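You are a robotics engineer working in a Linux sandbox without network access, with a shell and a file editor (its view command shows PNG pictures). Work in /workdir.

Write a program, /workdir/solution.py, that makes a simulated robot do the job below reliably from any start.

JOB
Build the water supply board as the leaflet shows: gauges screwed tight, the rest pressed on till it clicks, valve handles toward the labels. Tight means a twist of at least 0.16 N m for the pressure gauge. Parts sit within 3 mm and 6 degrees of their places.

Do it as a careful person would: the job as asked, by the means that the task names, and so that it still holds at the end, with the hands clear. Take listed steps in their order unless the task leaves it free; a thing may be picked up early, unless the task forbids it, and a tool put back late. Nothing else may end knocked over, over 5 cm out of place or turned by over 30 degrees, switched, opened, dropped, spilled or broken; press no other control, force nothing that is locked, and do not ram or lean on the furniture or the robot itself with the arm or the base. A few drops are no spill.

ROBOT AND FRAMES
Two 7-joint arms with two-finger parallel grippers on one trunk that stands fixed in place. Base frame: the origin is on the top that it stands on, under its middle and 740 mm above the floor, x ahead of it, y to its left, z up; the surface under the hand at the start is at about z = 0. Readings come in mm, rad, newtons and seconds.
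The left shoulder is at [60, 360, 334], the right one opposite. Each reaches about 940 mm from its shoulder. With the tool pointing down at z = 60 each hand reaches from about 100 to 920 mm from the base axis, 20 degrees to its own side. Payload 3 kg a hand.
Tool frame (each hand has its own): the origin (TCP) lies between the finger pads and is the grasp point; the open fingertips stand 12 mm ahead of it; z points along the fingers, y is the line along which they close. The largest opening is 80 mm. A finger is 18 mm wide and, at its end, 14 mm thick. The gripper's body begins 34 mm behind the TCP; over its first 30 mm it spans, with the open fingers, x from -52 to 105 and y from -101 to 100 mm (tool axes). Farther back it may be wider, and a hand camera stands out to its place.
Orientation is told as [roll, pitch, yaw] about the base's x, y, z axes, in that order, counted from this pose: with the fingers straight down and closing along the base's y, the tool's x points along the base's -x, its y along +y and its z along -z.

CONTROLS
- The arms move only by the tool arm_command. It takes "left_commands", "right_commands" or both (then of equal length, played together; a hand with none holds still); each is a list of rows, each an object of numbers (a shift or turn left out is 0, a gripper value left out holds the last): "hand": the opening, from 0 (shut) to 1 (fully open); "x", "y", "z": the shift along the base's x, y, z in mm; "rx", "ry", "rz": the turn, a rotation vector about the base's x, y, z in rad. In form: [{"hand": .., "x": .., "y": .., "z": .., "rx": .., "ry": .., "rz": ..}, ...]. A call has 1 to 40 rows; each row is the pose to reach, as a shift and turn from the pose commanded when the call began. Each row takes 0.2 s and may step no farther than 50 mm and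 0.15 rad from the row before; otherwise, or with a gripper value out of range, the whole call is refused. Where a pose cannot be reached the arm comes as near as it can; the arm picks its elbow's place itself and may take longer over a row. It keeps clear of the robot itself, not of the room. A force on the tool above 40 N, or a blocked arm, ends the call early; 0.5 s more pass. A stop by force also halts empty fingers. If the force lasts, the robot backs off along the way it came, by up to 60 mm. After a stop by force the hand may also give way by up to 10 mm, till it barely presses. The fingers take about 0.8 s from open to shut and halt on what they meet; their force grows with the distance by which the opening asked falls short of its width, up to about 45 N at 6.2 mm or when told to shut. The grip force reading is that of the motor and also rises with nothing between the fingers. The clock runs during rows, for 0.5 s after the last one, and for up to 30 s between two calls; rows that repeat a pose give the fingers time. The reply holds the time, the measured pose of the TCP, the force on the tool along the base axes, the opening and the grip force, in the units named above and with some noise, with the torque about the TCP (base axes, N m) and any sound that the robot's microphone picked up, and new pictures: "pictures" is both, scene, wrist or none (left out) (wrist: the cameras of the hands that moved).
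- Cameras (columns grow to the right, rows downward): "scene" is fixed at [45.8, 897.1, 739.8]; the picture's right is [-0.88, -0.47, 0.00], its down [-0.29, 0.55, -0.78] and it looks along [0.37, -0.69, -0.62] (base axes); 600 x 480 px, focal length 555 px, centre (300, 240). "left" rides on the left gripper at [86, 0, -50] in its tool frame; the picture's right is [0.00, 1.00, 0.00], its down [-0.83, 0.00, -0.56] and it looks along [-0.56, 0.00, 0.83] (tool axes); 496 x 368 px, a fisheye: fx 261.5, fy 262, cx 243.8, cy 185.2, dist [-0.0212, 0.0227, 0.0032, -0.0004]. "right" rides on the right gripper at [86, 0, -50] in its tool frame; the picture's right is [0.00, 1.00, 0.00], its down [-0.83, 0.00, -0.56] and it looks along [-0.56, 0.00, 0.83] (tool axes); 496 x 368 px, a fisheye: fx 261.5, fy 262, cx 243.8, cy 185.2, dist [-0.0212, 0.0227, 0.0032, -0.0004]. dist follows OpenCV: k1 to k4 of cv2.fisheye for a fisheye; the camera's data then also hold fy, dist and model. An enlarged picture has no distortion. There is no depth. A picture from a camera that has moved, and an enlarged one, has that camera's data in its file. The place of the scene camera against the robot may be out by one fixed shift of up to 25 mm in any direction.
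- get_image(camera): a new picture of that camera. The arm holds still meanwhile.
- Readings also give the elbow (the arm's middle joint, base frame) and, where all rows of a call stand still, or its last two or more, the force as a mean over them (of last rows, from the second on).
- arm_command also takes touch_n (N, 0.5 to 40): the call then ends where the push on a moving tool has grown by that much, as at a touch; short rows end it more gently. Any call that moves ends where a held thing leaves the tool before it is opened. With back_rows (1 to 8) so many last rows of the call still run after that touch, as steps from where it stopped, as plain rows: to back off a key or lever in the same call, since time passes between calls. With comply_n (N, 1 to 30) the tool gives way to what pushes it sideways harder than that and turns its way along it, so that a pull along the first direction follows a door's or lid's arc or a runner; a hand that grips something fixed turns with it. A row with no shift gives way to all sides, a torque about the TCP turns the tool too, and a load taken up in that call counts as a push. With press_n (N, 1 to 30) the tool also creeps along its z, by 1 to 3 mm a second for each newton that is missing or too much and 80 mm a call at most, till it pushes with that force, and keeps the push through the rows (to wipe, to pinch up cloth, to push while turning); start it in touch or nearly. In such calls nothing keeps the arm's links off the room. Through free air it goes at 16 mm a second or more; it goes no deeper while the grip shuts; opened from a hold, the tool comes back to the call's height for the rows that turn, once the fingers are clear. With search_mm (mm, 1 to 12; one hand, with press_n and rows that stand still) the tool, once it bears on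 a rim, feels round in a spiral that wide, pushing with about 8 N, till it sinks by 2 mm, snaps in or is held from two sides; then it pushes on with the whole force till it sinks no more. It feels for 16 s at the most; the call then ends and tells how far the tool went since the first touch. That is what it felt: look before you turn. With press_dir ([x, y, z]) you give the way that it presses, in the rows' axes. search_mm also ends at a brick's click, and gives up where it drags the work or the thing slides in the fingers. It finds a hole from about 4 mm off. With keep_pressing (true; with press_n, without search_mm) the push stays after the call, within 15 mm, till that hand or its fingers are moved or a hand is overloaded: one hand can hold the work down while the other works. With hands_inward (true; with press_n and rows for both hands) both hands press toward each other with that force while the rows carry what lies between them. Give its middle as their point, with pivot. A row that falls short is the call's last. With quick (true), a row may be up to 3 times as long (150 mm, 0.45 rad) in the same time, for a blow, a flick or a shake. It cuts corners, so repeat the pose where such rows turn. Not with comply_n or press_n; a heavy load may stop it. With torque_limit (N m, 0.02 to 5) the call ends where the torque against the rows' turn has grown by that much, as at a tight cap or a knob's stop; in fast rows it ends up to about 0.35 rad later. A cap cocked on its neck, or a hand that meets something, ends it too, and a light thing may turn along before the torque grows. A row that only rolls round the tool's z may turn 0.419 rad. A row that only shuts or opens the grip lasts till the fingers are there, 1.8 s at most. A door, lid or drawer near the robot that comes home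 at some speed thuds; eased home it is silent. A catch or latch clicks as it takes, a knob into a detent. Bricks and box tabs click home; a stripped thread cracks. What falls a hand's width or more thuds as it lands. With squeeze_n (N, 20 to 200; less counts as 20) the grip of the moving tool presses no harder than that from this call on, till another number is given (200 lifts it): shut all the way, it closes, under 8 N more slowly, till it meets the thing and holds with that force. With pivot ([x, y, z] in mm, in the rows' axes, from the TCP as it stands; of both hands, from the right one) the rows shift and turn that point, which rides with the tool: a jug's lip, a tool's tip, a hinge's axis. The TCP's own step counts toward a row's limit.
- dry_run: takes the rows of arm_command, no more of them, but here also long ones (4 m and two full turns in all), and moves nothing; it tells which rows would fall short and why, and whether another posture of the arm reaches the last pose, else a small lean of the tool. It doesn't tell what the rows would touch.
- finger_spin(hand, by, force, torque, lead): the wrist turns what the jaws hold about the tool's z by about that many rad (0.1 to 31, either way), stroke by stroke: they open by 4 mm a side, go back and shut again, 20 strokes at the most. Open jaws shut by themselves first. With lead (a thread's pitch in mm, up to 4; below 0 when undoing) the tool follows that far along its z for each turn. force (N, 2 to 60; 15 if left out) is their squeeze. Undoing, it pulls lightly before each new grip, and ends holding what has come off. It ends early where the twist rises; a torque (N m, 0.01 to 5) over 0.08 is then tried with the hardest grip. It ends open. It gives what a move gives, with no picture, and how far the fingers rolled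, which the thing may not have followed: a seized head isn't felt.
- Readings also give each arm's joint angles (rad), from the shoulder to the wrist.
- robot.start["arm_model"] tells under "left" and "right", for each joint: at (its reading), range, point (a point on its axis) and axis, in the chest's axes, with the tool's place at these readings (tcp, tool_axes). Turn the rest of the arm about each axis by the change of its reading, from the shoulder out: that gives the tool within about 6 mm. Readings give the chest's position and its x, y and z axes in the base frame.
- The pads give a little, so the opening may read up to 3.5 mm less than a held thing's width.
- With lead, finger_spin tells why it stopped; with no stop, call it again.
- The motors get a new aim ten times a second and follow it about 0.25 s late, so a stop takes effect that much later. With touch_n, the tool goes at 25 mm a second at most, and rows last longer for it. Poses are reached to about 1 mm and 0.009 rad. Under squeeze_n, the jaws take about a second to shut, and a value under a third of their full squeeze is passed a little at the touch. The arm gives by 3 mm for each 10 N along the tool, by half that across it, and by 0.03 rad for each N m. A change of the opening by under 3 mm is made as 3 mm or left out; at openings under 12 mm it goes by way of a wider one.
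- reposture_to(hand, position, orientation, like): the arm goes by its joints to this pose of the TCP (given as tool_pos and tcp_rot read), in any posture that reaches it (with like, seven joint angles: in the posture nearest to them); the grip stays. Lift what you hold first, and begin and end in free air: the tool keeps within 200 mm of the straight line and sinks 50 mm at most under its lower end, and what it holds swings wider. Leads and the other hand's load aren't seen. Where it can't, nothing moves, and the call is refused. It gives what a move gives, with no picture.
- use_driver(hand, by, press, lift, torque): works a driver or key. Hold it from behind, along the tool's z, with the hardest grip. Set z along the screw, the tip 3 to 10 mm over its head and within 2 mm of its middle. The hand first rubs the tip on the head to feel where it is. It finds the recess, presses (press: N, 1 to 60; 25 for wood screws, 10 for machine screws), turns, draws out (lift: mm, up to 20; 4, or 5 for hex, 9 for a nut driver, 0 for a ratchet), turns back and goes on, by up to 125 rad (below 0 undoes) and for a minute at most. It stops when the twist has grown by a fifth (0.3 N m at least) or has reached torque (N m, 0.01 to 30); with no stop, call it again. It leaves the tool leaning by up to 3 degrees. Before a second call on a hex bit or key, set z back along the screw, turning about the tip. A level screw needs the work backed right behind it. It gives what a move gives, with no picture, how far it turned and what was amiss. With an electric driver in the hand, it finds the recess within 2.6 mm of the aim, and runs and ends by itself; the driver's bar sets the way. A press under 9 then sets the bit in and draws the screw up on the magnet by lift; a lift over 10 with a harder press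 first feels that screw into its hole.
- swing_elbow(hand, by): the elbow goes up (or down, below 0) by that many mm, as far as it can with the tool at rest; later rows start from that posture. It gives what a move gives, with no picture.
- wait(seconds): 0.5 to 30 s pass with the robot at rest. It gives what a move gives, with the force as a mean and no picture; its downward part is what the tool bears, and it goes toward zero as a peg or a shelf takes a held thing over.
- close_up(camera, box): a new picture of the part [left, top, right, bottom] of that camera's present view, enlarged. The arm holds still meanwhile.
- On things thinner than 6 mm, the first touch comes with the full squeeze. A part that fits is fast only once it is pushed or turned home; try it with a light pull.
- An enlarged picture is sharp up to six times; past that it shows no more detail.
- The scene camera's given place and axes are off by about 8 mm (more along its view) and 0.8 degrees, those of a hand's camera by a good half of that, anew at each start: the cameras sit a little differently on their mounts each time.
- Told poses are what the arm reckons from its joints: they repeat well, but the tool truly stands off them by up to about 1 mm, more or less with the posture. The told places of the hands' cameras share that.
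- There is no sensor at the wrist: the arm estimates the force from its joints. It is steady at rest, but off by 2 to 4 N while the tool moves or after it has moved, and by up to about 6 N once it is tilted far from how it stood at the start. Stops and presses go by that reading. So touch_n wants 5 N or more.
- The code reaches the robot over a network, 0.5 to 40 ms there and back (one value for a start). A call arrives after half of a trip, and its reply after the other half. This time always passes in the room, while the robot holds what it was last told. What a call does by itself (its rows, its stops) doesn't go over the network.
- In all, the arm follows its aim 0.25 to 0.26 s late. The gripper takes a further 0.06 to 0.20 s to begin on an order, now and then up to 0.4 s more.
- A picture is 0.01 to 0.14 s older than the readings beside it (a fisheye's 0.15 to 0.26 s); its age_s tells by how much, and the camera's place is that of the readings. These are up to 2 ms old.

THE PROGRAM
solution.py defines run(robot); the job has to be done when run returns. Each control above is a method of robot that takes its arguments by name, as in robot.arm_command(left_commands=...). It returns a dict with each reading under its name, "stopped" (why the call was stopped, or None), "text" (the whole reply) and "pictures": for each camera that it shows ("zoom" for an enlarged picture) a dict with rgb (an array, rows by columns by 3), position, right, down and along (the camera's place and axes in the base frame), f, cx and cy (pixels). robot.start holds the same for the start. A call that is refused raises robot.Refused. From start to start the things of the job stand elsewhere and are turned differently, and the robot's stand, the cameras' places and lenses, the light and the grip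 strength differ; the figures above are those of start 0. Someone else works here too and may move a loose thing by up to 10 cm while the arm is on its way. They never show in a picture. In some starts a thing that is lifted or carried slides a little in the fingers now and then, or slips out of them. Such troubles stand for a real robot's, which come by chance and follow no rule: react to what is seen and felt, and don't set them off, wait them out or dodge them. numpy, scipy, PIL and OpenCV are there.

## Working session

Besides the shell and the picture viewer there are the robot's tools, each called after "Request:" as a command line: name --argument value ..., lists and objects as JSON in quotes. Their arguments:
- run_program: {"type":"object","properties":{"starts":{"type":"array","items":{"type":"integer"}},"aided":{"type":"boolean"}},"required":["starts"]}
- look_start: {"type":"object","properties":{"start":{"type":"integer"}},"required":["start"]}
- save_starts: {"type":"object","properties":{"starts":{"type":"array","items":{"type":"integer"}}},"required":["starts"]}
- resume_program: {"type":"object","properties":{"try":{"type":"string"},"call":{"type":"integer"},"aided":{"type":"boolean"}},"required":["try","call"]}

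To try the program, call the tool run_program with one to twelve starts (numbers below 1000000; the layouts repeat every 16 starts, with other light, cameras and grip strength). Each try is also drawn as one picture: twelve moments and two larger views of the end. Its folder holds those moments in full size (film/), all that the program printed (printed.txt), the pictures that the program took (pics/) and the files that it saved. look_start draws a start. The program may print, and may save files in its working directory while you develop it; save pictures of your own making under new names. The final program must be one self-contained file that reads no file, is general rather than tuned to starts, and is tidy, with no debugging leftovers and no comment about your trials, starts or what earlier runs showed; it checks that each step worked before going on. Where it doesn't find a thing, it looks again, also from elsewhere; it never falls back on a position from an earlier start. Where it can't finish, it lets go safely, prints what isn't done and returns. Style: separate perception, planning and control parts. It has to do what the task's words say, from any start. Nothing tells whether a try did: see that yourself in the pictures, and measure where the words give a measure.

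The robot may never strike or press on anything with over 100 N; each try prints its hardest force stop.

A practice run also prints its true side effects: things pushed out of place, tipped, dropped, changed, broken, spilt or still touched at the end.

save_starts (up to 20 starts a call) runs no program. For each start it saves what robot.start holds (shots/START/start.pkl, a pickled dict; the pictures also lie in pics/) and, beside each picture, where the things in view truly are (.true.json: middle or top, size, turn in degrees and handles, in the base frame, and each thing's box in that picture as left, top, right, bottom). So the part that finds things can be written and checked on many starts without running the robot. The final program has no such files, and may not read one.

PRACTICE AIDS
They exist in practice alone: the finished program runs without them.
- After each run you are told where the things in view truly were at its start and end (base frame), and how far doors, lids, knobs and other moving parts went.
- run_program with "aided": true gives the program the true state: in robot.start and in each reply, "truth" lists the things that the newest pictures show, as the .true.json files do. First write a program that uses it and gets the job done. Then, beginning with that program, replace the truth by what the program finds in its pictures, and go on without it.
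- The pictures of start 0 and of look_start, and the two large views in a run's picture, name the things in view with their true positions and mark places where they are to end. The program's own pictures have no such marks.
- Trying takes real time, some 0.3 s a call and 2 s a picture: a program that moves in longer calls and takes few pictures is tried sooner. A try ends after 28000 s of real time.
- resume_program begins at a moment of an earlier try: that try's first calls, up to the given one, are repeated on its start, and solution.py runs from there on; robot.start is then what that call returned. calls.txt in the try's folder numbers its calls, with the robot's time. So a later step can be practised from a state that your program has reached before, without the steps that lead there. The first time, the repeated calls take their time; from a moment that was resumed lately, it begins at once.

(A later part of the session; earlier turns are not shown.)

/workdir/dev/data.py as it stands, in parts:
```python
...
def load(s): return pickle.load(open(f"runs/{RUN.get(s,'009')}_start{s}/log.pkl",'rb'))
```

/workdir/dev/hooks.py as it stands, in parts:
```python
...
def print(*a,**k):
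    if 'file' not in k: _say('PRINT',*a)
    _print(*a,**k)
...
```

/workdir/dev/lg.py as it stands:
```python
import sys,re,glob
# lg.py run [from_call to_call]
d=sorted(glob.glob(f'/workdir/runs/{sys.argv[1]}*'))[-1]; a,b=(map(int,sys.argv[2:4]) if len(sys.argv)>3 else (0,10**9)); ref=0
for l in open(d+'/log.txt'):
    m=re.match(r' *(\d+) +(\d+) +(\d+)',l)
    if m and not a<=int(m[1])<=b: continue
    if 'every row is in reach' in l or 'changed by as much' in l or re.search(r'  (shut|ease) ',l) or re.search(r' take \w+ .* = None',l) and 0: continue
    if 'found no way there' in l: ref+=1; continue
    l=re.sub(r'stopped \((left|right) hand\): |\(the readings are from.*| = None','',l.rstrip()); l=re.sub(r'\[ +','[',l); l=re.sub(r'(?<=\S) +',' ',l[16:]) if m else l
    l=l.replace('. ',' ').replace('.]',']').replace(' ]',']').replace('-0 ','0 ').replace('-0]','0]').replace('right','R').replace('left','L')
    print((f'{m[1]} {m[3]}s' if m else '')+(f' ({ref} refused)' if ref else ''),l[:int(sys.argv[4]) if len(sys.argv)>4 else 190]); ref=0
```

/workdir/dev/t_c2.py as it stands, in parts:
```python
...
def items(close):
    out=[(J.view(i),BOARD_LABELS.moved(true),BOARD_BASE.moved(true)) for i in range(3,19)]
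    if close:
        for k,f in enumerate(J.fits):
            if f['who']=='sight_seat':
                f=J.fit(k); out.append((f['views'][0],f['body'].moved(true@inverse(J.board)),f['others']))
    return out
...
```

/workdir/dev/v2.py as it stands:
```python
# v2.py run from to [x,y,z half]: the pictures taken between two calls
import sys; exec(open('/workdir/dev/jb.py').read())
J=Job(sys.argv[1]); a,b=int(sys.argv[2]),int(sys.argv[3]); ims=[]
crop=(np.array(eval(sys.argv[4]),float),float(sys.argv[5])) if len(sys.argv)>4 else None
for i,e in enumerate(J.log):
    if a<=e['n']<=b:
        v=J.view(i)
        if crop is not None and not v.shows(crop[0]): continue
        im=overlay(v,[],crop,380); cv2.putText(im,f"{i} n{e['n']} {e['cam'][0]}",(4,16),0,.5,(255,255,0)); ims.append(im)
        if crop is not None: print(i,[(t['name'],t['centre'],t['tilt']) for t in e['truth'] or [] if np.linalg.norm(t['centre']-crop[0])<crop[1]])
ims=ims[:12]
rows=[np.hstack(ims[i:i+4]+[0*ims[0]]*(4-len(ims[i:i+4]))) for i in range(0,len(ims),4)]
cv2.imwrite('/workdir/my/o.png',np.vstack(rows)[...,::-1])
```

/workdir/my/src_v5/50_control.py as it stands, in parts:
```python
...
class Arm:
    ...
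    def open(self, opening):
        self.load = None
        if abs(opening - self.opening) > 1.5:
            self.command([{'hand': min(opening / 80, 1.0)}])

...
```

Request:
run_program --starts '[0,12,13,15,17,18,19,20,21,24,25,27]' --aided true

```text
start 0: the program ran to its end; ended at 1655 s after 1054 calls; force stops 0; side effects: none; picture: runs/031_start0/film.png
truly, at the start (base frame, mm): cold water header middle [452.0, -402.0, 32.0], turned 165.0 degrees; hot water header middle [364.0, -288.0, 32.0], turned 7.0 degrees; pressure gauge middle [605.0, 272.0, 22.0], turned -132.0 degrees; pressure gauge middle [475.0, 1.0, 22.0], turned 123.0 degrees; cold ball valve middle [198.0, 202.0, 15.0], turned -139.0 degrees; cold ball valve middle [488.0, 562.0, 15.0], turned 15.0 degrees; cold ball valve middle [234.0, 273.0, 21.0], turned 121.0 degrees; hot ball valve middle [654.0, 354.0, 15.0], turned 101.0 degrees; hot ball valve middle [335.0, 355.0, 24.0], turned 141.0 degrees; brass end stop middle [293.0, 279.0, 21.0], turned 141.0 degrees; brass end stop middle [296.0, 504.0, 12.0], turned -116.0 degrees; brass end stop middle [522.0, 182.0, 12.0], turned -107.0 degrees; leaflet middle [639.0, -4.0, 193.0], turned -91.0 degrees; fitting pegboard middle [365.0, 340.0, 10.0], turned -90.0 degrees; leaflet middle [991.0, -225.0, 233.0], turned 90.0 degrees; panel schedule middle [991.0, 215.0, 233.0], turned 90.0 degrees
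truly, at the end (base frame, mm): cold water header middle [274.0, -5.0, 62.0], turned -90.0 degrees; hot water header middle [386.0, -5.0, 62.0], turned -90.0 degrees; pressure gauge middle [274.0, 113.0, 89.0], turned 179.0 degrees; pressure gauge middle [386.0, 113.0, 89.0], turned 158.0 degrees; cold ball valve middle [266.0, 43.0, 111.0], turned -90.0 degrees; cold ball valve middle [266.0, -137.0, 111.0], turned -89.0 degrees; cold ball valve middle [266.0, -77.0, 111.0], turned -91.0 degrees; hot ball valve middle [378.0, -77.0, 111.0], turned -91.0 degrees; hot ball valve middle [378.0, 43.0, 111.0], turned -90.0 degrees; brass end stop middle [386.0, -17.0, 88.0], turned 164.0 degrees; brass end stop middle [274.0, -17.0, 88.0], turned 179.0 degrees; brass end stop middle [386.0, -137.0, 88.0], turned 165.0 degrees
Setback: the blue header slipped out of the right hand.
The water supply board is built.

start 12: the program ran to its end; ended at 1596 s after 987 calls; force stops 2, the hardest at 40 N; side effects: none; picture: runs/031_start12/film.png
truly, at the start (base frame, mm): cold water header middle [446.0, -316.0, 32.0], turned 155.0 degrees; hot water header middle [254.0, -173.0, 32.0], turned -178.0 degrees; pressure gauge middle [83.0, 508.0, 22.0], turned 41.0 degrees; pressure gauge middle [311.0, 618.0, 22.0], turned -178.0 degrees; cold ball valve middle [426.0, 453.0, 24.0], turned -27.0 degrees; cold ball valve middle [651.0, 489.0, 15.0], turned 62.0 degrees; cold ball valve middle [464.0, 98.0, 22.0], turned -35.0 degrees; hot ball valve middle [488.0, 316.0, 15.0], turned -29.0 degrees; hot ball valve middle [359.0, 332.0, 26.0], turned 14.0 degrees; brass end stop middle [392.0, 598.0, 12.0], turned -85.0 degrees; brass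 end stop middle [534.0, 560.0, 12.0], turned -150.0 degrees; brass end stop middle [340.0, 466.0, 21.0], turned 9.0 degrees; leaflet middle [639.0, 95.0, 193.0], turned -90.0 degrees; fitting pegboard middle [365.0, 440.0, 10.0], turned -90.0 degrees
truly, at the end (base frame, mm): cold water header middle [274.0, 95.0, 62.0], turned -90.0 degrees; hot water header middle [386.0, 95.0, 62.0], turned -90.0 degrees; pressure gauge middle [274.0, 213.0, 89.0], turned -157.0 degrees; pressure gauge middle [386.0, 213.0, 89.0], turned 172.0 degrees; cold ball valve middle [266.0, 143.0, 111.0], turned -90.0 degrees; cold ball valve middle [266.0, 23.0, 111.0], turned -89.0 degrees; cold ball valve middle [266.0, -37.0, 111.0], turned -91.0 degrees; hot ball valve middle [378.0, 23.0, 111.0], turned -90.0 degrees; hot ball valve middle [378.0, 143.0, 111.0], turned -89.0 degrees; brass end stop middle [386.0, -37.0, 88.0], turned -90.0 degrees; brass end stop middle [386.0, 83.0, 88.0], turned -150.0 degrees; brass end stop middle [274.0, 83.0, 88.0], turned -150.0 degrees
The water supply board is built.

start 13: the program ran to its end; ended at 1651 s after 1048 calls; force stops 2, the hardest at 40 N; side effects: none; picture: runs/031_start13/film.png
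truly, at the start (base frame, mm): 
truly, at the end (base frame, mm): cold water header middle [274.0, -105.0, 62.0], turned -90.0 degrees; hot water header middle [386.0, -105.0, 62.0], turned -90.0 degrees; pressure gauge middle [386.0, 13.0, 89.0], turned -88.0 degrees; pressure gauge middle [274.0, 13.0, 89.0], turned -94.0 degrees; cold ball valve middle [266.0, -57.0, 111.0], turned -91.0 degrees; cold ball valve middle [266.0, -177.0, 111.0], turned -91.0 degrees; cold ball valve middle [266.0, -237.0, 111.0], turned -90.0 degrees; hot ball valve middle [378.0, -57.0, 111.0], turned -91.0 degrees; hot ball valve middle [378.0, -177.0, 111.0], turned -89.0 degrees; brass end stop middle [386.0, -117.0, 88.0], turned -66.0 degrees; brass end stop middle [274.0, -117.0, 88.0], turned 150.0 degrees; brass end stop middle [386.0, -237.0, 88.0], turned -19.0 degrees
Setback: the red valve has moved.
The water supply board is built.

start 15: the program ran to its end; ended at 1462 s after 944 calls; force stops 2, the hardest at 41 N; side effects: none; picture: runs/031_start15/film.png
truly, at the start (base frame, mm): cold water header middle [317.0, -478.0, 32.0], turned 145.0 degrees; hot water header middle [358.0, -299.0, 32.0], turned 171.0 degrees; pressure gauge middle [645.0, 378.0, 22.0], turned -49.0 degrees; pressure gauge middle [107.0, 106.0, 22.0], turned -99.0 degrees; cold ball valve middle [322.0, 205.0, 24.0], turned -177.0 degrees; cold ball valve middle [514.0, 527.0, 15.0], turned 60.0 degrees; cold ball valve middle [464.0, 283.0, 24.0], turned -36.0 degrees; hot ball valve middle [267.0, 304.0, 24.0], turned 134.0 degrees; hot ball valve middle [468.0, 97.0, 21.0], turned 9.0 degrees; brass end stop middle [410.0, 338.0, 21.0], turned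 132.0 degrees; brass end stop middle [176.0, 285.0, 12.0], turned 12.0 degrees; brass end stop middle [493.0, 362.0, 21.0], turned -152.0 degrees; leaflet middle [639.0, -55.0, 193.0], turned -90.0 degrees; fitting pegboard middle [365.0, 290.0, 10.0], turned -90.0 degrees
truly, at the end (base frame, mm): cold water header middle [274.0, -55.0, 62.0], turned -90.0 degrees; hot water header middle [386.0, -55.0, 62.0], turned -90.0 degrees; pressure gauge middle [274.0, 63.0, 89.0], turned -113.0 degrees; pressure gauge middle [386.0, 63.0, 89.0], turned -178.0 degrees; cold ball valve middle [266.0, -7.0, 111.0], turned -92.0 degrees; cold ball valve middle [265.0, -187.0, 111.0], turned -90.0 degrees; cold ball valve middle [265.0, -127.0, 111.0], turned -89.0 degrees; hot ball valve middle [378.0, -127.0, 111.0], turned -88.0 degrees; hot ball valve middle [378.0, -7.0, 111.0], turned -90.0 degrees; brass end stop middle [386.0, -187.0, 88.0], turned 148.0 degrees; brass end stop middle [386.0, -67.0, 88.0], turned -166.0 degrees; brass end stop middle [274.0, -67.0, 88.0], turned 30.0 degrees
The water supply board is built.

start 17: the program ran to its end; ended at 1611 s after 1009 calls; force stops 3, the hardest at 40 N; side effects: none; picture: runs/031_start17/film.png
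truly, at the start (base frame, mm): cold water header middle [306.0, -447.0, 32.0], turned 2.0 degrees; hot water header middle [358.0, -379.0, 32.0], turned -5.0 degrees; pressure gauge middle [476.0, 48.0, 22.0], turned -19.0 degrees; pressure gauge middle [179.0, 29.0, 24.0], turned 95.0 degrees; cold ball valve middle [20.0, 190.0, 15.0], turned -143.0 degrees; cold ball valve middle [177.0, 283.0, 15.0], turned 149.0 degrees; cold ball valve middle [471.0, -101.0, 20.0], turned 172.0 degrees; hot ball valve middle [584.0, 221.0, 15.0], turned -8.0 degrees; hot ball valve middle [176.0, 133.0, 15.0], turned 70.0 degrees; brass end stop middle [442.0, 419.0, 12.0], turned 74.0 degrees; brass end stop middle [347.0, 171.0, 21.0], turned 39.0 degrees; brass end stop middle [432.0, 226.0, 21.0], turned 178.0 degrees; leaflet middle [635.0, -93.0, 193.0], turned -91.0 degrees; fitting pegboard middle [365.0, 240.0, 10.0], turned -90.0 degrees; panel schedule middle [991.0, 115.0, 233.0], turned 90.0 degrees
truly, at the end (base frame, mm): cold water header middle [274.0, -105.0, 62.0], turned -90.0 degrees; hot water header middle [386.0, -105.0, 62.0], turned -90.0 degrees; pressure gauge middle [386.0, 13.0, 89.0], turned -13.0 degrees; pressure gauge middle [274.0, 13.0, 89.0], turned 12.0 degrees; cold ball valve middle [266.0, -237.0, 111.0], turned -90.0 degrees; cold ball valve middle [266.0, -57.0, 111.0], turned -90.0 degrees; cold ball valve middle [266.0, -177.0, 111.0], turned -91.0 degrees; hot ball valve middle [378.0, -177.0, 111.0], turned -91.0 degrees; hot ball valve middle [378.0, -57.0, 111.0], turned -91.0 degrees; brass end stop middle [274.0, -117.0, 88.0], turned 4.0 degrees; brass end stop middle [386.0, -117.0, 88.0], turned 151.0 degrees;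 brass end stop middle [386.0, -237.0, 88.0], turned 132.0 degrees
The water supply board is built.

start 18: the program ran to its end; ended at 1905 s after 1169 calls; force stops 2, the hardest at 45 N; side effects: none; picture: runs/031_start18/film.png
truly, at the start (base frame, mm): cold water header middle [264.0, -597.0, 32.0], turned 163.0 degrees; hot water header middle [229.0, -475.0, 32.0], turned 8.0 degrees; pressure gauge middle [511.0, 264.0, 22.0], turned 170.0 degrees; pressure gauge middle [415.0, 180.0, 31.0], turned 151.0 degrees; cold ball valve middle [86.0, 75.0, 15.0], turned 147.0 degrees; cold ball valve middle [239.0, 70.0, 24.0], turned 10.0 degrees; cold ball valve middle [250.0, 311.0, 16.0], turned -136.0 degrees; hot ball valve middle [322.0, 64.0, 25.0], turned 31.0 degrees; hot ball valve middle [83.0, 166.0, 15.0], turned 156.0 degrees; brass end stop middle [453.0, 4.0, 12.0], turned 70.0 degrees; brass end stop middle [431.0, 337.0, 12.0], turned 180.0 degrees; brass end stop middle [455.0, 66.0, 12.0], turned 66.0 degrees; leaflet middle [589.0, -155.0, 193.0], turned -90.0 degrees; panel schedule middle [941.0, 65.0, 233.0], turned 90.0 degrees
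truly, at the end (base frame, mm): cold water header middle [224.0, -155.0, 62.0], turned -90.0 degrees; hot water header middle [336.0, -155.0, 62.0], turned -90.0 degrees; pressure gauge middle [224.0, -37.0, 89.0], turned -82.0 degrees; pressure gauge middle [336.0, -37.0, 89.0], turned 106.0 degrees; cold ball valve middle [216.0, -227.0, 111.0], turned -92.0 degrees; cold ball valve middle [216.0, -107.0, 111.0], turned -90.0 degrees; cold ball valve middle [216.0, -287.0, 111.0], turned -91.0 degrees; hot ball valve middle [328.0, -107.0, 111.0], turned -89.0 degrees; hot ball valve middle [328.0, -227.0, 111.0], turned -90.0 degrees; brass end stop middle [224.0, -167.0, 88.0], turned 74.0 degrees; brass end stop middle [336.0, -167.0, 88.0], turned 152.0 degrees; brass end stop middle [336.0, -287.0, 88.0], turned 125.0 degrees
Setback: the left hand touched something on its way to the end stop.
Setback: the end stop has moved.
Setback: the end stop is no longer where it was.
The water supply board is built.

start 19: the program ran to its end; ended at 1498 s after 953 calls; force stops 1, the hardest at 40 N; side effects: none; picture: runs/031_start19/film.png
truly, at the start (base frame, mm): cold water header middle [308.0, -531.0, 32.0], turned -6.0 degrees; hot water header middle [479.0, -299.0, 32.0], turned 90.0 degrees; pressure gauge middle [424.0, 241.0, 31.0], turned 176.0 degrees; pressure gauge middle [480.0, 30.0, 22.0], turned -1.0 degrees; cold ball valve middle [468.0, 383.0, 15.0], turned 174.0 degrees; cold ball valve middle [154.0, 262.0, 15.0], turned 85.0 degrees; cold ball valve middle [492.0, 210.0, 24.0], turned -165.0 degrees; hot ball valve middle [443.0, 339.0, 17.0], turned 50.0 degrees; hot ball valve middle [176.0, 92.0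, 15.0], turned 139.0 degrees; brass end stop middle [260.0, 287.0, 12.0], turned -68.0 degrees; brass end stop middle [311.0, 310.0, 21.0], turned 24.0 degrees; brass end stop middle [241.0, 331.0, 12.0], turned 58.0 degrees; leaflet middle [639.0, -105.0, 193.0], turned -90.0 degrees; fitting pegboard middle [420.0, 219.0, 10.0], turned -94.0 degrees; panel schedule middle [991.0, 115.0, 233.0], turned 90.0 degrees
truly, at the end (base frame, mm): cold water header middle [274.0, -105.0, 62.0], turned -90.0 degrees; hot water header middle [386.0, -105.0, 62.0], turned -90.0 degrees; pressure gauge middle [274.0, 13.0, 89.0], turned -156.0 degrees; pressure gauge middle [386.0, 13.0, 89.0], turned -57.0 degrees; cold ball valve middle [266.0, -177.0, 111.0], turned -90.0 degrees; cold ball valve middle [266.0, -237.0, 111.0], turned -90.0 degrees; cold ball valve middle [266.0, -57.0, 111.0], turned -91.0 degrees; hot ball valve middle [378.0, -177.0, 111.0], turned -90.0 degrees; hot ball valve middle [378.0, -57.0, 111.0], turned -88.0 degrees; brass end stop middle [274.0, -117.0, 88.0], turned -156.0 degrees; brass end stop middle [386.0, -117.0, 88.0], turned 133.0 degrees; brass end stop middle [386.0, -237.0, 88.0], turned 30.0 degrees
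Setback: the blue valve slipped out of the right hand.
The water supply board is built.

start 20: the program ran to its end; ended at 1605 s after 1019 calls; force stops 0; side effects: none; picture: runs/031_start20/film.png
truly, at the start (base frame, mm): cold water header middle [259.0, -560.0, 32.0], turned 19.0 degrees; hot water header middle [344.0, -418.0, 32.0], turned 6.0 degrees; pressure gauge middle [516.0, 312.0, 24.0], turned -89.0 degrees; pressure gauge middle [457.0, -265.0, 22.0], turned 36.0 degrees; cold ball valve middle [407.0, 246.0, 24.0], turned 76.0 degrees; cold ball valve middle [477.0, 57.0, 19.0], turned -17.0 degrees; hot ball valve middle [372.0, 358.0, 17.0], turned -120.0 degrees; hot ball valve middle [313.0, 288.0, 24.0], turned -69.0 degrees; brass end stop middle [159.0, 165.0, 12.0], turned 144.0 degrees; brass end stop middle [621.0, 230.0, 12.0], turned 74.0 degrees; brass end stop middle [89.0, 0.0, 12.0], turned -41.0 degrees; leaflet middle [637.0, -92.0, 193.0], turned -92.0 degrees; panel schedule middle [991.0, 115.0, 233.0], turned 90.0 degrees
truly, at the end (base frame, mm): cold water header middle [274.0, -105.0, 62.0], turned -90.0 degrees; hot water header middle [386.0, -105.0, 62.0], turned -90.0 degrees; pressure gauge middle [274.0, 13.0, 89.0], turned -95.0 degrees; pressure gauge middle [386.0, 13.0, 89.0], turned 141.0 degrees; cold ball valve middle [266.0, -177.0, 111.0], turned -92.0 degrees; cold ball valve middle [266.0, -237.0, 111.0], turned -89.0 degrees; cold ball valve middle [266.0, -57.0, 111.0], turned -90.0 degrees; hot ball valve middle [378.0, -177.0, 111.0], turned -90.0 degrees; hot ball valve middle [378.0, -57.0, 111.0], turned -90.0 degrees; brass end stop middle [274.0, -117.0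, 88.0], turned -179.0 degrees; brass end stop middle [386.0, -237.0, 88.0], turned -26.0 degrees; brass end stop middle [386.0, -117.0, 88.0], turned -20.0 degrees
Setback: the end stop slipped out of the right hand.
The water supply board is built.

start 21: the program ran to its end; ended at 1632 s after 1020 calls; force stops 0; side effects: none; picture: runs/031_start21/film.png
truly, at the start (base frame, mm): cold water header middle [388.0, -358.0, 32.0], turned -18.0 degrees; hot water header middle [303.0, -201.0, 32.0], turned -172.0 degrees; pressure gauge middle [151.0, 528.0, 22.0], turned 74.0 degrees; pressure gauge middle [473.0, 662.0, 24.0], turned 123.0 degrees; cold ball valve middle [132.0, 461.0, 15.0], turned -82.0 degrees; cold ball valve middle [350.0, 580.0, 15.0], turned -11.0 degrees; cold ball valve middle [433.0, 614.0, 15.0], turned 2.0 degrees; hot ball valve middle [328.0, 401.0, 25.0], turned -73.0 degrees; hot ball valve middle [376.0, 310.0, 29.0], turned -23.0 degrees; brass end stop middle [652.0, 360.0, 12.0], turned -91.0 degrees; brass end stop middle [541.0, 585.0, 12.0], turned -39.0 degrees; brass end stop middle [446.0, 409.0, 21.0], turned 134.0 degrees; leaflet middle [644.0, 103.0, 193.0], turned -90.0 degrees
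truly, at the end (base frame, mm): cold water header middle [274.0, 95.0, 62.0], turned -90.0 degrees; hot water header middle [386.0, 95.0, 62.0], turned -90.0 degrees; pressure gauge middle [274.0, 213.0, 89.0], turned 81.0 degrees; pressure gauge middle [386.0, 213.0, 89.0], turned -159.0 degrees; cold ball valve middle [266.0, 143.0, 111.0], turned -93.0 degrees; cold ball valve middle [266.0, 23.0, 111.0], turned -88.0 degrees; cold ball valve middle [266.0, -37.0, 111.0], turned -88.0 degrees; hot ball valve middle [378.0, 23.0, 111.0], turned -91.0 degrees; hot ball valve middle [378.0, 143.0, 111.0], turned -91.0 degrees; brass end stop middle [386.0, -37.0, 88.0], turned -150.0 degrees
The water supply board is built.

start 24: the program ran to its end; ended at 1662 s after 1056 calls; force stops 2, the hardest at 40 N; side effects: none; picture: runs/031_start24/film.png
truly, at the start (base frame, mm): cold water header middle [533.0, -352.0, 32.0], turned 159.0 degrees; hot water header middle [325.0, -196.0, 32.0], turned 0.0 degrees; pressure gauge middle [312.0, 530.0, 22.0], turned 104.0 degrees; pressure gauge middle [465.0, -7.0, 22.0], turned 169.0 degrees; cold ball valve middle [327.0, 297.0, 24.0], turned 43.0 degrees; cold ball valve middle [183.0, 192.0, 15.0], turned 21.0 degrees; cold ball valve middle [234.0, 314.0, 21.0], turned 166.0 degrees; hot ball valve middle [476.0, 107.0, 19.0], turned 16.0 degrees; hot ball valve middle [480.0, 536.0, 15.0], turned -163.0 degrees; brass end stop middle [516.0, 216.0, 12.0], turned 69.0 degrees; brass end stop middle [615.0, 363.0, 12.0], turned -7.0 degrees; leaflet middle [639.0, 45.0, 193.0], turned -90.0 degrees; fitting pegboard middle [367.0, 377.0, 10.0], turned -90.0 degrees
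truly, at the end (base frame, mm): cold water header middle [274.0, 45.0, 62.0], turned -90.0 degrees; hot water header middle [386.0, 45.0, 62.0], turned -90.0 degrees; pressure gauge middle [386.0, 163.0, 89.0], turned 88.0 degrees; pressure gauge middle [274.0, 163.0, 89.0], turned 100.0 degrees; cold ball valve middle [266.0, -27.0, 111.0], turned -90.0 degrees; cold ball valve middle [266.0, 93.0, 111.0], turned -91.0 degrees; cold ball valve middle [266.0, -87.0, 111.0], turned -89.0 degrees; hot ball valve middle [378.0, -27.0, 111.0], turned -90.0 degrees; hot ball valve middle [378.0, 93.0, 111.0], turned -90.0 degrees; brass end stop middle [386.0, -87.0, 88.0], turned 117.0 degrees; brass end stop middle [386.0, 33.0, 88.0], turned 14.0 degrees; brass end stop middle [274.0, 33.0, 88.0], turned -162.0 degrees
The water supply board is built.

start 25: the program ran to its end; ended at 1852 s after 1086 calls; force stops 0; side effects: none; picture: runs/031_start25/film.png
truly, at the start (base frame, mm): cold water header middle [454.0, -488.0, 32.0], turned -11.0 degrees; hot water header middle [385.0, -356.0, 32.0], turned 3.0 degrees; pressure gauge middle [530.0, 315.0, 22.0], turned 93.0 degrees; pressure gauge middle [469.0, 93.0, 24.0], turned 179.0 degrees; cold ball valve middle [254.0, 379.0, 15.0], turned 154.0 degrees; cold ball valve middle [379.0, 178.0, 24.0], turned 127.0 degrees; cold ball valve middle [722.0, 243.0, 15.0], turned 13.0 degrees; hot ball valve middle [307.0, 149.0, 24.0], turned -120.0 degrees; hot ball valve middle [150.0, 229.0, 15.0], turned -117.0 degrees; brass end stop middle [465.0, 389.0, 12.0], turned -71.0 degrees; brass end stop middle [586.0, 192.0, 12.0], turned -140.0 degrees; brass end stop middle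 [511.0, -6.0, 12.0], turned -71.0 degrees; leaflet middle [639.0, -105.0, 193.0], turned -90.0 degrees; fitting pegboard middle [346.0, 225.0, 10.0], turned -92.0 degrees
truly, at the end (base frame, mm): cold water header middle [274.0, -105.0, 62.0], turned -90.0 degrees; hot water header middle [386.0, -105.0, 62.0], turned -90.0 degrees; pressure gauge middle [386.0, 13.0, 89.0], turned 147.0 degrees; cold ball valve middle [266.0, -177.0, 111.0], turned -91.0 degrees; cold ball valve middle [266.0, -57.0, 111.0], turned -91.0 degrees; cold ball valve middle [266.0, -237.0, 111.0], turned -89.0 degrees; hot ball valve middle [378.0, -57.0, 111.0], turned -91.0 degrees; hot ball valve middle [378.0, -177.0, 111.0], turned -90.0 degrees; brass end stop middle [386.0, -117.0, 88.0], turned -44.0 degrees; brass end stop middle [586.0, 192.0, 12.0], turned -140.0 degrees; brass end stop middle [511.0, -6.0, 12.0], turned -71.0 degrees
Setback: the end stop could not be gripped.
Setback: the end stop could not be gripped.
Setback: the end stop could not be gripped.
Setback: the end stop could not be gripped.
Setback: the end stop could not be gripped.
Setback: the end stop could not be gripped.
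Setback: the end stop could not be gripped.
Setback: the end stop could not be gripped.
Setback: the end stop could not be gripped.
Setback: the end stop could not be gripped.
Setback: the end stop could not be gripped.
Setback: the end stop could not be gripped.
Setback: the end stop could not be gripped.
Setback: the end stop could not be gripped.
Setback: the end stop could not be gripped.
Setback: the end stop could not be gripped.
Setback: the red valve slipped out of the right hand.
Not done: end stop on stub 4 of the red header, end stop on stub 2 of the blue header.

start 27: the program ran to its end; ended at 1886 s after 1244 calls; force stops 0; side effects: none; picture: runs/031_start27/film.png
truly, at the start (base frame, mm): cold water header middle [395.0, -411.0, 32.0], turned -177.0 degrees; hot water header middle [370.0, -277.0, 32.0], turned -11.0 degrees; pressure gauge middle [458.0, 162.0, 22.0], turned 70.0 degrees; pressure gauge middle [481.0, -8.0, 22.0], turned -28.0 degrees; cold ball valve middle [379.0, 240.0, 21.0], turned -148.0 degrees; cold ball valve middle [465.0, 304.0, 24.0], turned 153.0 degrees; cold ball valve middle [555.0, 346.0, 15.0], turned 34.0 degrees; hot ball valve middle [254.0, 498.0, 15.0], turned -132.0 degrees; hot ball valve middle [236.0, 285.0, 21.0], turned 105.0 degrees; brass end stop middle [367.0, 459.0, 17.0], turned 86.0 degrees; brass end stop middle [454.0, 435.0, 21.0], turned 117.0 degrees; brass end stop middle [523.0, 201.0, 12.0], turned -92.0 degrees; leaflet middle [639.0, -5.0, 193.0], turned -90.0 degrees; fitting pegboard middle [365.0, 340.0, 10.0], turned -90.0 degrees; leaflet middle [991.0, -225.0, 233.0], turned 90.0 degrees
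truly, at the end (base frame, mm): cold water header middle [274.0, -5.0, 62.0], turned -90.0 degrees; hot water header middle [386.0, -5.0, 62.0], turned -90.0 degrees; pressure gauge middle [503.0, 93.0, 22.0], turned -126.0 degrees; pressure gauge middle [386.0, 113.0, 89.0], turned 35.0 degrees; cold ball valve middle [266.0, 43.0, 111.0], turned -90.0 degrees; cold ball valve middle [266.0, -77.0, 111.0], turned -90.0 degrees; cold ball valve middle [266.0, -137.0, 111.0], turned -89.0 degrees; hot ball valve middle [378.0, -77.0, 111.0], turned -91.0 degrees; hot ball valve middle [378.0, 43.0, 111.0], turned -89.0 degrees; brass end stop middle [386.0, -137.0, 88.0], turned 168.0 degrees; brass end stop middle [386.0, -17.0, 88.0], turned 53.0 degrees; brass end stop middle [274.0, -17.0, 88.0], turned -136.0 degrees
Setback: the gauge has moved.
Setback: the end stop could not be gripped.
Setback: the right hand touched something on its way to the end stop.
Setback: the gauge could not be gripped.
Setback: the gauge could not be gripped.
Setback: the gauge could not be gripped.
Setback: the gauge could not be gripped.
Setback: the gauge could not be gripped.
Setback: the gauge could not be gripped.
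Setback: the gauge could not be gripped.
Setback: the gauge could not be gripped.
Setback: the blue valve slipped out of the right hand.
Setback: the blue valve slipped out of the left hand.
Not done: gauge on the blue header.
```

```bash
cd /workdir; export OMP_NUM_THREADS=1 OPENBLAS_NUM_THREADS=1; grep -n "could not be gripped" runs/031_start25/log.txt | head -3 | cut -c1-150;  grep -n "survey\|= None <" runs/031_start25/log.txt | head -3 | cut -c1-600; python dev/lg.py 031_start25 330 480 170 | head -70
```

```text
98: 373   535  1135    make_room <end stop [511, -5, 12] t90> !! the end stop could not be gripped
99: 373   535  1135  PRINT Setback: the end stop could not be gripped.
106: 380   551  1156    make_room <end stop [511, -6, 12] t90> !! the end stop could not be gripped
3:  47    51    62  survey None
4: 189   211   672  = None <red header [385, -355, 32] t0> <blue header [454, -487, 32] t0> <gauge [469, 92, 24] t90> <end stop [512, -6, 13] t96> <red valve [149, 229, 15] t94> <red valve [307, 148, 24] t94> <blue valve [378, 177, 24] t94> <gauge [530, 314, 22] t0> <end stop [586, 191, 12] t90> <blue valve [724, 240, 15] t94> <blue valve [255, 380, 15] t94> <end stop [465, 388, 12] t90>
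303: 619  1145  1871  survey [306.3 149.   99.6]
331 1035s     = <end stop [511, -6, 12] t90> err[0 0.4 0.2] tilt 90/90 c0.89
331 1035s     pick_up
331 1037s     make_room <end stop [511, -6, 12] t90>
331 1039s      examine <gauge [469, 92, 24] t90> L
343 1064s      = <gauge [469, 92, 24] t90> err[0.4 -1.5 -0.2] tilt 90/91 c0.71
343 1064s      pick_up
351 1075s       recheck L <gauge [469, 92, 24] t90> err[-0.4 -0.9 -0.2] tilt 90/91 #20 s0.63 d[-0.9 0.6 0] r[0 0 -1.7]
353 1078s        feel L [468.6 92.2 27.3]t0 = 0.90 at [469.4 92.1 27] F[1.4 -0.4 1.6] w56.0
354 1080s       take L <gauge [469, 92, 24] t90> side w44+12 at[3.5 0 22] m8.3 at [469.3 91.9 28.1] F[1 -0.5 1.2] w44.0
355 1083s      put_down L
356 1084s       check_grip L = ( True) side w44+12 at[4.8 -2.1 21.9] m8.3 err[-1.2 0 -1.1] tilt 90/91 #21 s0.55 d[-2.1 0 -1.3] r[0 0 0]
361 1100s       feel L [636.9 404.3 20.8]t0 = 7.27 at [636.9 404.9 28] F[0.6 -0.9 0.5] w43.8
363 1109s     examine <end stop [511, -6, 12] t90> R
373 1133s     = <end stop [511, -5, 12] t90> err[0.4 1.2 0.2] tilt 90/90 c0.85
373 1133s     pick_up
373 1134s     make_room <end stop [511, -5, 12] t90>
373 1135s     make_room <end stop [511, -5, 12] t90> !! the end stop could not be gripped
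373 1135s   PRINT Setback: the end stop could not be gripped.
373 1135s   fit end stop on stub 4 of the red header
373 1135s    fetch end stop on stub 4 of the red header
373 1138s     examine <end stop [511, -5, 12] t90> R
380 1155s     = <end stop [511, -6, 12] t90> err[0.3 0.5 0.2] tilt 90/90 c0.85
380 1155s     pick_up
380 1156s     make_room <end stop [511, -6, 12] t90>
380 1156s     make_room <end stop [511, -6, 12] t90> !! the end stop could not be gripped
380 1156s   PRINT Setback: the end stop could not be gripped.
380 1156s   fit end stop on stub 4 of the red header
380 1156s    fetch end stop on stub 4 of the red header
380 1161s     examine <end stop [511, -6, 12] t90> R
387 1180s     = <end stop [512, -5, 12] t90> err[0.6 0.7 0.2] tilt 90/90 c0.88
387 1180s     pick_up
387 1180s     make_room <end stop [512, -5, 12] t90>
387 1181s     make_room <end stop [512, -5, 12] t90> !! the end stop could not be gripped
387 1181s   PRINT Setback: the end stop could not be gripped.
387 1181s   fit end stop on stub 4 of the red header
387 1181s    fetch end stop on stub 4 of the red header
387 1184s     examine <end stop [512, -5, 12] t90> R
394 1204s     = <end stop [511, -5, 12] t90> err[0.5 0.8 0.2] tilt 90/90 c0.89
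394 1204s     pick_up
394 1204s     make_room <end stop [511, -5, 12] t90>
394 1205s     make_room <end stop [511, -5, 12] t90> !! the end stop could not be gripped
394 1205s   PRINT Setback: the end stop could not be gripped.
394 1205s   fit end stop on stub 4 of the red header
394 1205s    fetch end stop on stub 4 of the red header
394 1209s     examine <end stop [511, -5, 12] t90> R
401 1226s     = <end stop [511, -5, 12] t90> err[0.4 0.6 0.2] tilt 90/90 c0.84
401 1226s     pick_up
401 1227s     make_room <end stop [511, -5, 12] t90>
401 1227s     make_room <end stop [511, -5, 12] t90> !! the end stop could not be gripped
401 1227s   PRINT Setback: the end stop could not be gripped.
401 1227s   fit end stop on stub 4 of the red header
401 1227s    fetch end stop on stub 4 of the red header
401 1230s     examine <end stop [511, -5, 12] t90> R
408 1246s     = <end stop [511, -6, 12] t90> err[0.1 0.2 0.2] tilt 90/90 c0.87
408 1246s     pick_up
408 1246s     make_room <end stop [511, -6, 12] t90>
408 1247s     make_room <end stop [511, -6, 12] t90> !! the end stop could not be gripped
408 1247s   PRINT Setback: the end stop could not be gripped.
408 1247s   fit end stop on stub 4 of the red header
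408 1247s    fetch end stop on stub 4 of the red header
408 1249s     examine <end stop [511, -6, 12] t90> R
415 1268s     = <end stop [512, -5, 12] t90> err[0.6 0.9 0.2] tilt 90/90 c0.90
415 1268s     pick_up
415 1268s     make_room <end stop [512, -5, 12] t90>
415 1268s     make_room <end stop [512, -5, 12] t90> !! the end stop could not be gripped
415 1268s   PRINT Setback: the end stop could not be gripped.
415 1268s   fit end stop on stub 4 of the red header
415 1268s    fetch end stop on stub 4 of the red header
415 1272s     examine <end stop [512, -5, 12] t90> R
422 1289s     = <end stop [511, -5, 12] t90> err[0.2 1.1 0.2] tilt 90/90 c0.88
```

```bash
cd /workdir; export OMP_NUM_THREADS=1 OPENBLAS_NUM_THREADS=1; grep "examine\|PRINT\|make_room\|clear_board\| fit \|take \|put_down" runs/031_start27/log.txt | cut -c1-170 | head -90
```

```text
 189   203   749  clear_board
 189   203   750   examine <gauge [481, -8, 22] t0> right
 197   243   794   make_room <gauge [481, -8, 22] t0>
 205   257   805     take right <gauge [481, -8, 22] t0> UP w48+12 at[ 0.  0. 35.] m21.1 = None at [480.1  -8.1  34.5] F[-0.3  0.9  0. ] w46.6
 206   259   808    put_down right
 215   274   836  fit red header
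 215   274   838    examine <red header [370, -277, 32] t0> left
 234   307   866     take left <red header [370, -277, 32] t0> UP w16+12 at[  0.  -12.   50.5] m21.8 = None at [ 382.1 -279.4   50.2] F[-1.   0.9  1.1] w15.9
 251   329   892  fit blue header
 251   329   893    examine <blue header [395, -412, 32] t0> right
 271   361   924     take right <blue header [395, -411, 32] t0> UP w16+12 at[  0.  -12.   50.5] m21.8 = None at [ 383.4 -411.7   50.6] F[-0.9  0.9  0.3] w15.9
 298   397   972  clear_board
 298   397   974  fit end stop on stub 2 of the red header
 298   397   977    examine <end stop [455, 435, 21] t90> left
 318   430  1008     take left <end stop [455, 435, 21] t90> side w24+12 at[ 9.3 -2.5  4.4] m3.3 = None at [443.8 431.9  31. ] F[-1.1 -1.6  1. ] w22.9
 335   453  1042     take right <end stop [408, 313, 169] t52> UP w24+12 at[ 0.  0. 24.] m10.0 = None at [407.8 306.7 174.2] F[0.9 2.5 0.7] w23.7
 356   480  1081  fit end stop on stub 4 of the red header
 356   480  1084    examine <end stop [368, 459, 16] t130> left
 381   517  1116     take left <end stop [367, 459, 16] t130> side w24+12 at[2.5 0.  4.5] m11.1 = None at [364.3 452.7  25.6] F[-0.3 -0.7  1.4] w23.3
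 398   540  1152     take right <end stop [408, 315, 172] t63> UP w24+12 at[ 0.  0. 24.] m10.0 = None at [408.1 307.9 176.2] F[ 1.2  0.8 -0.1] w23.7
 430   581  1210  fit end stop on stub 2 of the blue header
 430   581  1212    examine <end stop [524, 202, 12] t90> left
 441   597  1229    make_room <end stop [523, 201, 13] t94>
 441   597  1230     examine <gauge [458, 163, 22] t0> left
 459   629  1261  PRINT Setback: the gauge has moved.
 460   631  1262  fit end stop on stub 2 of the blue header
 460   631  1264    examine <end stop [523, 202, 12] t90> left
 471   648  1284    make_room <end stop [523, 202, 12] t90>
 471   648  1285     examine <gauge [458, 162, 22] t0> left
 479   662  1303    make_room <end stop [523, 202, 12] t90> !! the end stop could not be gripped
 479   662  1303  PRINT Setback: the end stop could not be gripped.
 479   662  1303  fit end stop on stub 2 of the blue header
 479   662  1304    examine <end stop [523, 201, 12] t90> left
 486   676  1320    make_room <end stop [523, 202, 12] t90>
 486   676  1320     examine <blue valve [464, 304, 24] t94> left
 505   714  1355      take right <blue valve [464, 303, 24] t94> side w24+12 at[ 0.9  3.4 14. ] m11.0 = None at [473.6 327.9  27.3] F[-0.1  3.   0.8] w24.1
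 506   716  1358     put_down right
 516   733  1383    examine <end stop [523, 202, 12] t90> left
 527   750  1408    make_room <end stop [523, 200, 13] t95>
 543   774  1427      take right <end stop [523, 201, 13] t95> side w31+12 at[ 8.8 -1.6 15.5] m6.2 SKEW !! the right hand touched something on its way to the end stop
 543   774  1427  PRINT Setback: the right hand touched something on its way to the end stop.
 545   777  1428  fit end stop on stub 2 of the blue header
 545   777  1430    examine <end stop [523, 201, 13] t95> left
 556   795  1448    make_room <end stop [523, 201, 12] t90>
 566   814  1464      take left <end stop [523, 202, 12] t90> side w31+12 at[ 9.4 -3.6 15.5] m6.9 SKEW = None at [519.4 201.6  21.4] F[ 0.4 -4.8  2.2] w30.3
 568   816  1469     put_down left
 579   833  1498    examine <end stop [681, 417, 12] t90> left
 598   860  1522     take left <end stop [680, 416, 12] t90> side w24+12 at[6.8 0.  5.2] m9.3 = None at [684.9 425.   18.7] F[ 2.  -1.3  0.6] w22.9
 615   886  1558     take right <end stop [407, -310, 171] t52> UP w24+12 at[ 0.  0. 24.] m10.0 = None at [ 406.7 -316.9  176. ] F[ 0.5  1.6 -0.2] w23.3
 644   923  1612  fit gauge on the red header
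 644   923  1612    examine <gauge [680, -426, 23] t0> right
 661   948  1635     take right <gauge [680, -426, 22] t0> UP w48+12 at[ 0.  0. 35.] m21.8 = None at [ 680.7 -426.7   34.3] F[-0.3  0.3 -0.6] w47.4
 681   976  1669    take right <gauge [386, 113, 94] t0> UP w48+12 at[-0.  0. 35.] m21.8 = None at [386.2 112.8 107. ] F[-1.1  1.8  0.7] w47.4
 687  1059  1750  fit gauge on the blue header
 687  1059  1750    examine <gauge [504, 93, 22] t180> left
 698  1076  1768    make_room <gauge [503, 93, 22] t180>
 698  1076  1768    make_room <gauge [503, 93, 22] t180> !! the gauge could not be gripped
 698  1076  1768  PRINT Setback: the gauge could not be gripped.
 698  1076  1768  fit gauge on the blue header
 698  1076  1768    examine <gauge [503, 93, 22] t180> left
 706  1089  1784    make_room <gauge [504, 93, 22] t180>
 706  1089  1784    make_room <gauge [504, 93, 22] t180> !! the gauge could not be gripped
 706  1089  1784  PRINT Setback: the gauge could not be gripped.
 706  1089  1784  fit gauge on the blue header
 706  1089  1784    examine <gauge [504, 93, 22] t180> left
 713  1101  1797    make_room <gauge [504, 93, 22] t180>
 713  1101  1797    make_room <gauge [504, 93, 22] t180> !! the gauge could not be gripped
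 713  1101  1797  PRINT Setback: the gauge could not be gripped.
 713  1101  1797  fit gauge on the blue header
 713  1101  1798    examine <gauge [504, 93, 22] t180> left
 719  1112  1811    make_room <gauge [504, 93, 22] t180>
 719  1112  1811    make_room <gauge [504, 93, 22] t180> !! the gauge could not be gripped
 719  1112  1811  PRINT Setback: the gauge could not be gripped.
 719  1112  1811  fit gauge on the blue header
 719  1112  1811    examine <gauge [504, 93, 22] t180> left
 725  1123  1825    make_room <gauge [504, 93, 22] t180>
 725  1123  1825    make_room <gauge [504, 93, 22] t180> !! the gauge could not be gripped
 725  1123  1825  PRINT Setback: the gauge could not be gripped.
 725  1123  1825  fit gauge on the blue header
 725  1123  1826    examine <gauge [504, 93, 22] t180> left
 732  1135  1842    make_room <gauge [504, 93, 22] t180>
 732  1135  1842    make_room <gauge [504, 93, 22] t180> !! the gauge could not be gripped
 732  1135  1842  PRINT Setback: the gauge could not be gripped.
 732  1135  1842  fit gauge on the blue header
 732  1135  1842    examine <gauge [504, 93, 22] t180> left
 739  1150  1860    make_room <gauge [504, 93, 22] t180>
 739  1150  1860    make_room <gauge [504, 93, 22] t180> !! the gauge could not be gripped
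 739  1150  1860  PRINT Setback: the gauge could not be gripped.
 739  1150  1860  fit gauge on the blue header
 739  1150  1860    examine <gauge [504, 93, 22] t180> left
```

```bash
cd /workdir; export OMP_NUM_THREADS=1 OPENBLAS_NUM_THREADS=1; python - <<'EOF'
import json,glob
for s in range(16):
    seen=[]
    for f in glob.glob(f'shots/{s}/pics/*.true.json'):
        D=json.load(open(f)); D=D if isinstance(D,list) else D.get('things',D)
        for t in D:
            if t['name']=='leaflet' and t['centre'][0]<800 and not seen: seen.append(1); print(s,{k:v for k,v in t.items() if k not in('box','name')})
EOF
cat dev/t_g1.py dev/t_g10.py; python dev/v2.py 031_start25 366 381
```

```text
0 {'centre': [639.0, -4.0, 193.0], 'size': [420.0, 193.0, 265.0], 'yaw': -91.0, 'tilt': 0, 'foot_top_z': [60.0, 325.0]}
1 {'centre': [635.0, -93.0, 193.0], 'size': [420.0, 193.0, 265.0], 'yaw': -91.0, 'tilt': 0, 'foot_top_z': [60.0, 325.0]}
2 {'centre': [589.0, -155.0, 193.0], 'size': [420.0, 193.0, 265.0], 'yaw': -90.0, 'tilt': 0, 'foot_top_z': [60.0, 325.0]}
3 {'centre': [639.0, -105.0, 193.0], 'size': [420.0, 193.0, 265.0], 'yaw': -90.0, 'tilt': 0, 'foot_top_z': [60.0, 325.0]}
4 {'centre': [637.0, -92.0, 193.0], 'size': [420.0, 193.0, 265.0], 'yaw': -92.0, 'tilt': 0, 'foot_top_z': [60.0, 325.0]}
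5 {'centre': [644.0, 103.0, 193.0], 'size': [420.0, 193.0, 265.0], 'yaw': -90.0, 'tilt': 0, 'foot_top_z': [60.0, 325.0]}
6 {'centre': [639.0, -105.0, 193.0], 'size': [420.0, 193.0, 265.0], 'yaw': -90.0, 'tilt': 0, 'foot_top_z': [60.0, 325.0]}
7 {'centre': [639.0, -5.0, 193.0], 'size': [420.0, 193.0, 265.0], 'yaw': -90.0, 'tilt': 0, 'foot_top_z': [60.0, 325.0]}
8 {'centre': [639.0, 45.0, 193.0], 'size': [420.0, 193.0, 265.0], 'yaw': -90.0, 'tilt': 0, 'foot_top_z': [60.0, 325.0]}
9 {'centre': [639.0, -105.0, 193.0], 'size': [420.0, 193.0, 265.0], 'yaw': -90.0, 'tilt': 0, 'foot_top_z': [60.0, 325.0]}
10 {'centre': [591.0, -166.0, 193.0], 'size': [420.0, 193.0, 265.0], 'yaw': -91.0, 'tilt': 0, 'foot_top_z': [60.0, 325.0]}
11 {'centre': [639.0, -5.0, 193.0], 'size': [420.0, 193.0, 265.0], 'yaw': -90.0, 'tilt': 0, 'foot_top_z': [60.0, 325.0]}
12 {'centre': [639.0, 95.0, 193.0], 'size': [420.0, 193.0, 265.0], 'yaw': -90.0, 'tilt': 0, 'foot_top_z': [60.0, 325.0]}
14 {'centre': [639.0, -105.0, 193.0], 'size': [420.0, 193.0, 265.0], 'yaw': -90.0, 'tilt': 0, 'foot_top_z': [60.0, 325.0]}
15 {'centre': [639.0, -55.0, 193.0], 'size': [420.0, 193.0, 265.0], 'yaw': -90.0, 'tilt': 0, 'foot_top_z': [60.0, 325.0]}
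exec(open('/workdir/dev/lib.py').read()); exec(open('/workdir/dev/sv.py').read())
BYNAME={k.name:k for k in KINDS.values()}
def bench_of(s):
    import os
    f=f'my/board{s}.pkl'
    if not os.path.exists(f): pickle.dump(load_survey(s)[0].board,open(f,'wb'))
    bench=Bench(pickle.load(open(f,'rb'))); inv=pickle.load(open(f'my/inv{s}.pkl','rb')); bench.pegboard=PEGBOARD.moved(inv[-1][1])
    bench.loose=[Part(BYNAME[n],T) for n,T in inv[:-1]]; return bench
def gdesc(p):
    g=p.grasp; T=p.way.poses[-1]; e=(p.way.poses[0]-p.way.poses[1])[:3,3].round().astype(int).tolist()
    return f"{p.hand[0]} {'UP' if g.upright else 'side'} w{g.width:.0f}+{g.spare:.0f} at{g.local[:3,3].round().astype(int).tolist()} tilt{angle_between(T[:3,2],-UP)/DEG:.0f} m{g.merit:.1f}"+(' SKEW' if g.skew else '')+(f' e{e}' if e!=[0,0,65] else '')
if __name__=='__main__':
  for s in map(int,sys.argv[1:]):
    bench=bench_of(s); print('start',s,bench.board[:2,3].round()); T0=time.process_time()
    for place in PLACES:
            t0=time.process_time(); finals=seating_grasps(bench,place); t1=time.process_time()
            cands=sorted([p for p in bench.loose if p.kind is place.kind],key=lambda p:bench.finished().distance(p.centre[None],500)[0])
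            for part in cands:
                pk=next(plan_picks(part,bench.obstacles([part]),finals),None)
                if pk: break
                a=next(plan_picks(part,bench.obstacles([part])),None)
                print('    ! no pick',part.kind.name,part.centre.round(),round(tilt_of(part.pose)),'any:',a and gdesc(a))
            t2=time.process_time(); m=''
            bench.loose.remove(part)
            if pk and not pk.grasp.upright:
                mt=next(plan_meetings(bench,pk.hand,pk.grasp,finals[OTHER[pk.hand]],pk.way.posture),None)
                m='! NO MEETING' if mt is None else f"meet{mt.giving.poses[0][:3,3].round().astype(int).tolist()} x{abs(pk.grasp.local[:3,1]@mt.grasp.local[:3,1]):.2f} m{mt.grasp.merit:.1f}"
            print(f"  {place.kind.name:11s} {len(finals['left']):2d}/{len(finals['right']):2d}",part.centre.round().astype(int)[:2],gdesc(pk) if pk else '! NONE',m,f'{t1-t0:.1f} {t2-t1:.1f} {time.process_time()-t2:.1f}',flush=True)
            bench.fitted[place]=Part(place.kind,bench.seat(place))
# how often marginal parts can be picked under perception noise
import sys; argv=sys.argv; __name__='x'
exec(open('/workdir/dev/t_g1.py').read())
rng=np.random.default_rng(1)
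for a in argv[1:]:
    s,x,y=map(int,a.split(',')); out=[]; t0=time.process_time()
    for k in range(10):
        bench=bench_of(s); part=min(bench.loose,key=lambda p:np.linalg.norm(p.centre[:2]-(x,y)))
        c=part.centre; part.pose=pose(c+rng.normal(0,1,3)*(1,1,0))@turn(UP,rng.normal(0,3)*DEG)@pose(-c)@part.pose
        bench.board=bench.board@nudge(rng.normal(0,1,6)*(0.7,0.7,0,0,0,0.002))
        out.append(len(list(itertools.islice(plan_picks(part,bench.obstacles([part])),9))))
    print(a,part.kind.name,out,round((time.process_time()-t0)/10,1),flush=True)
```

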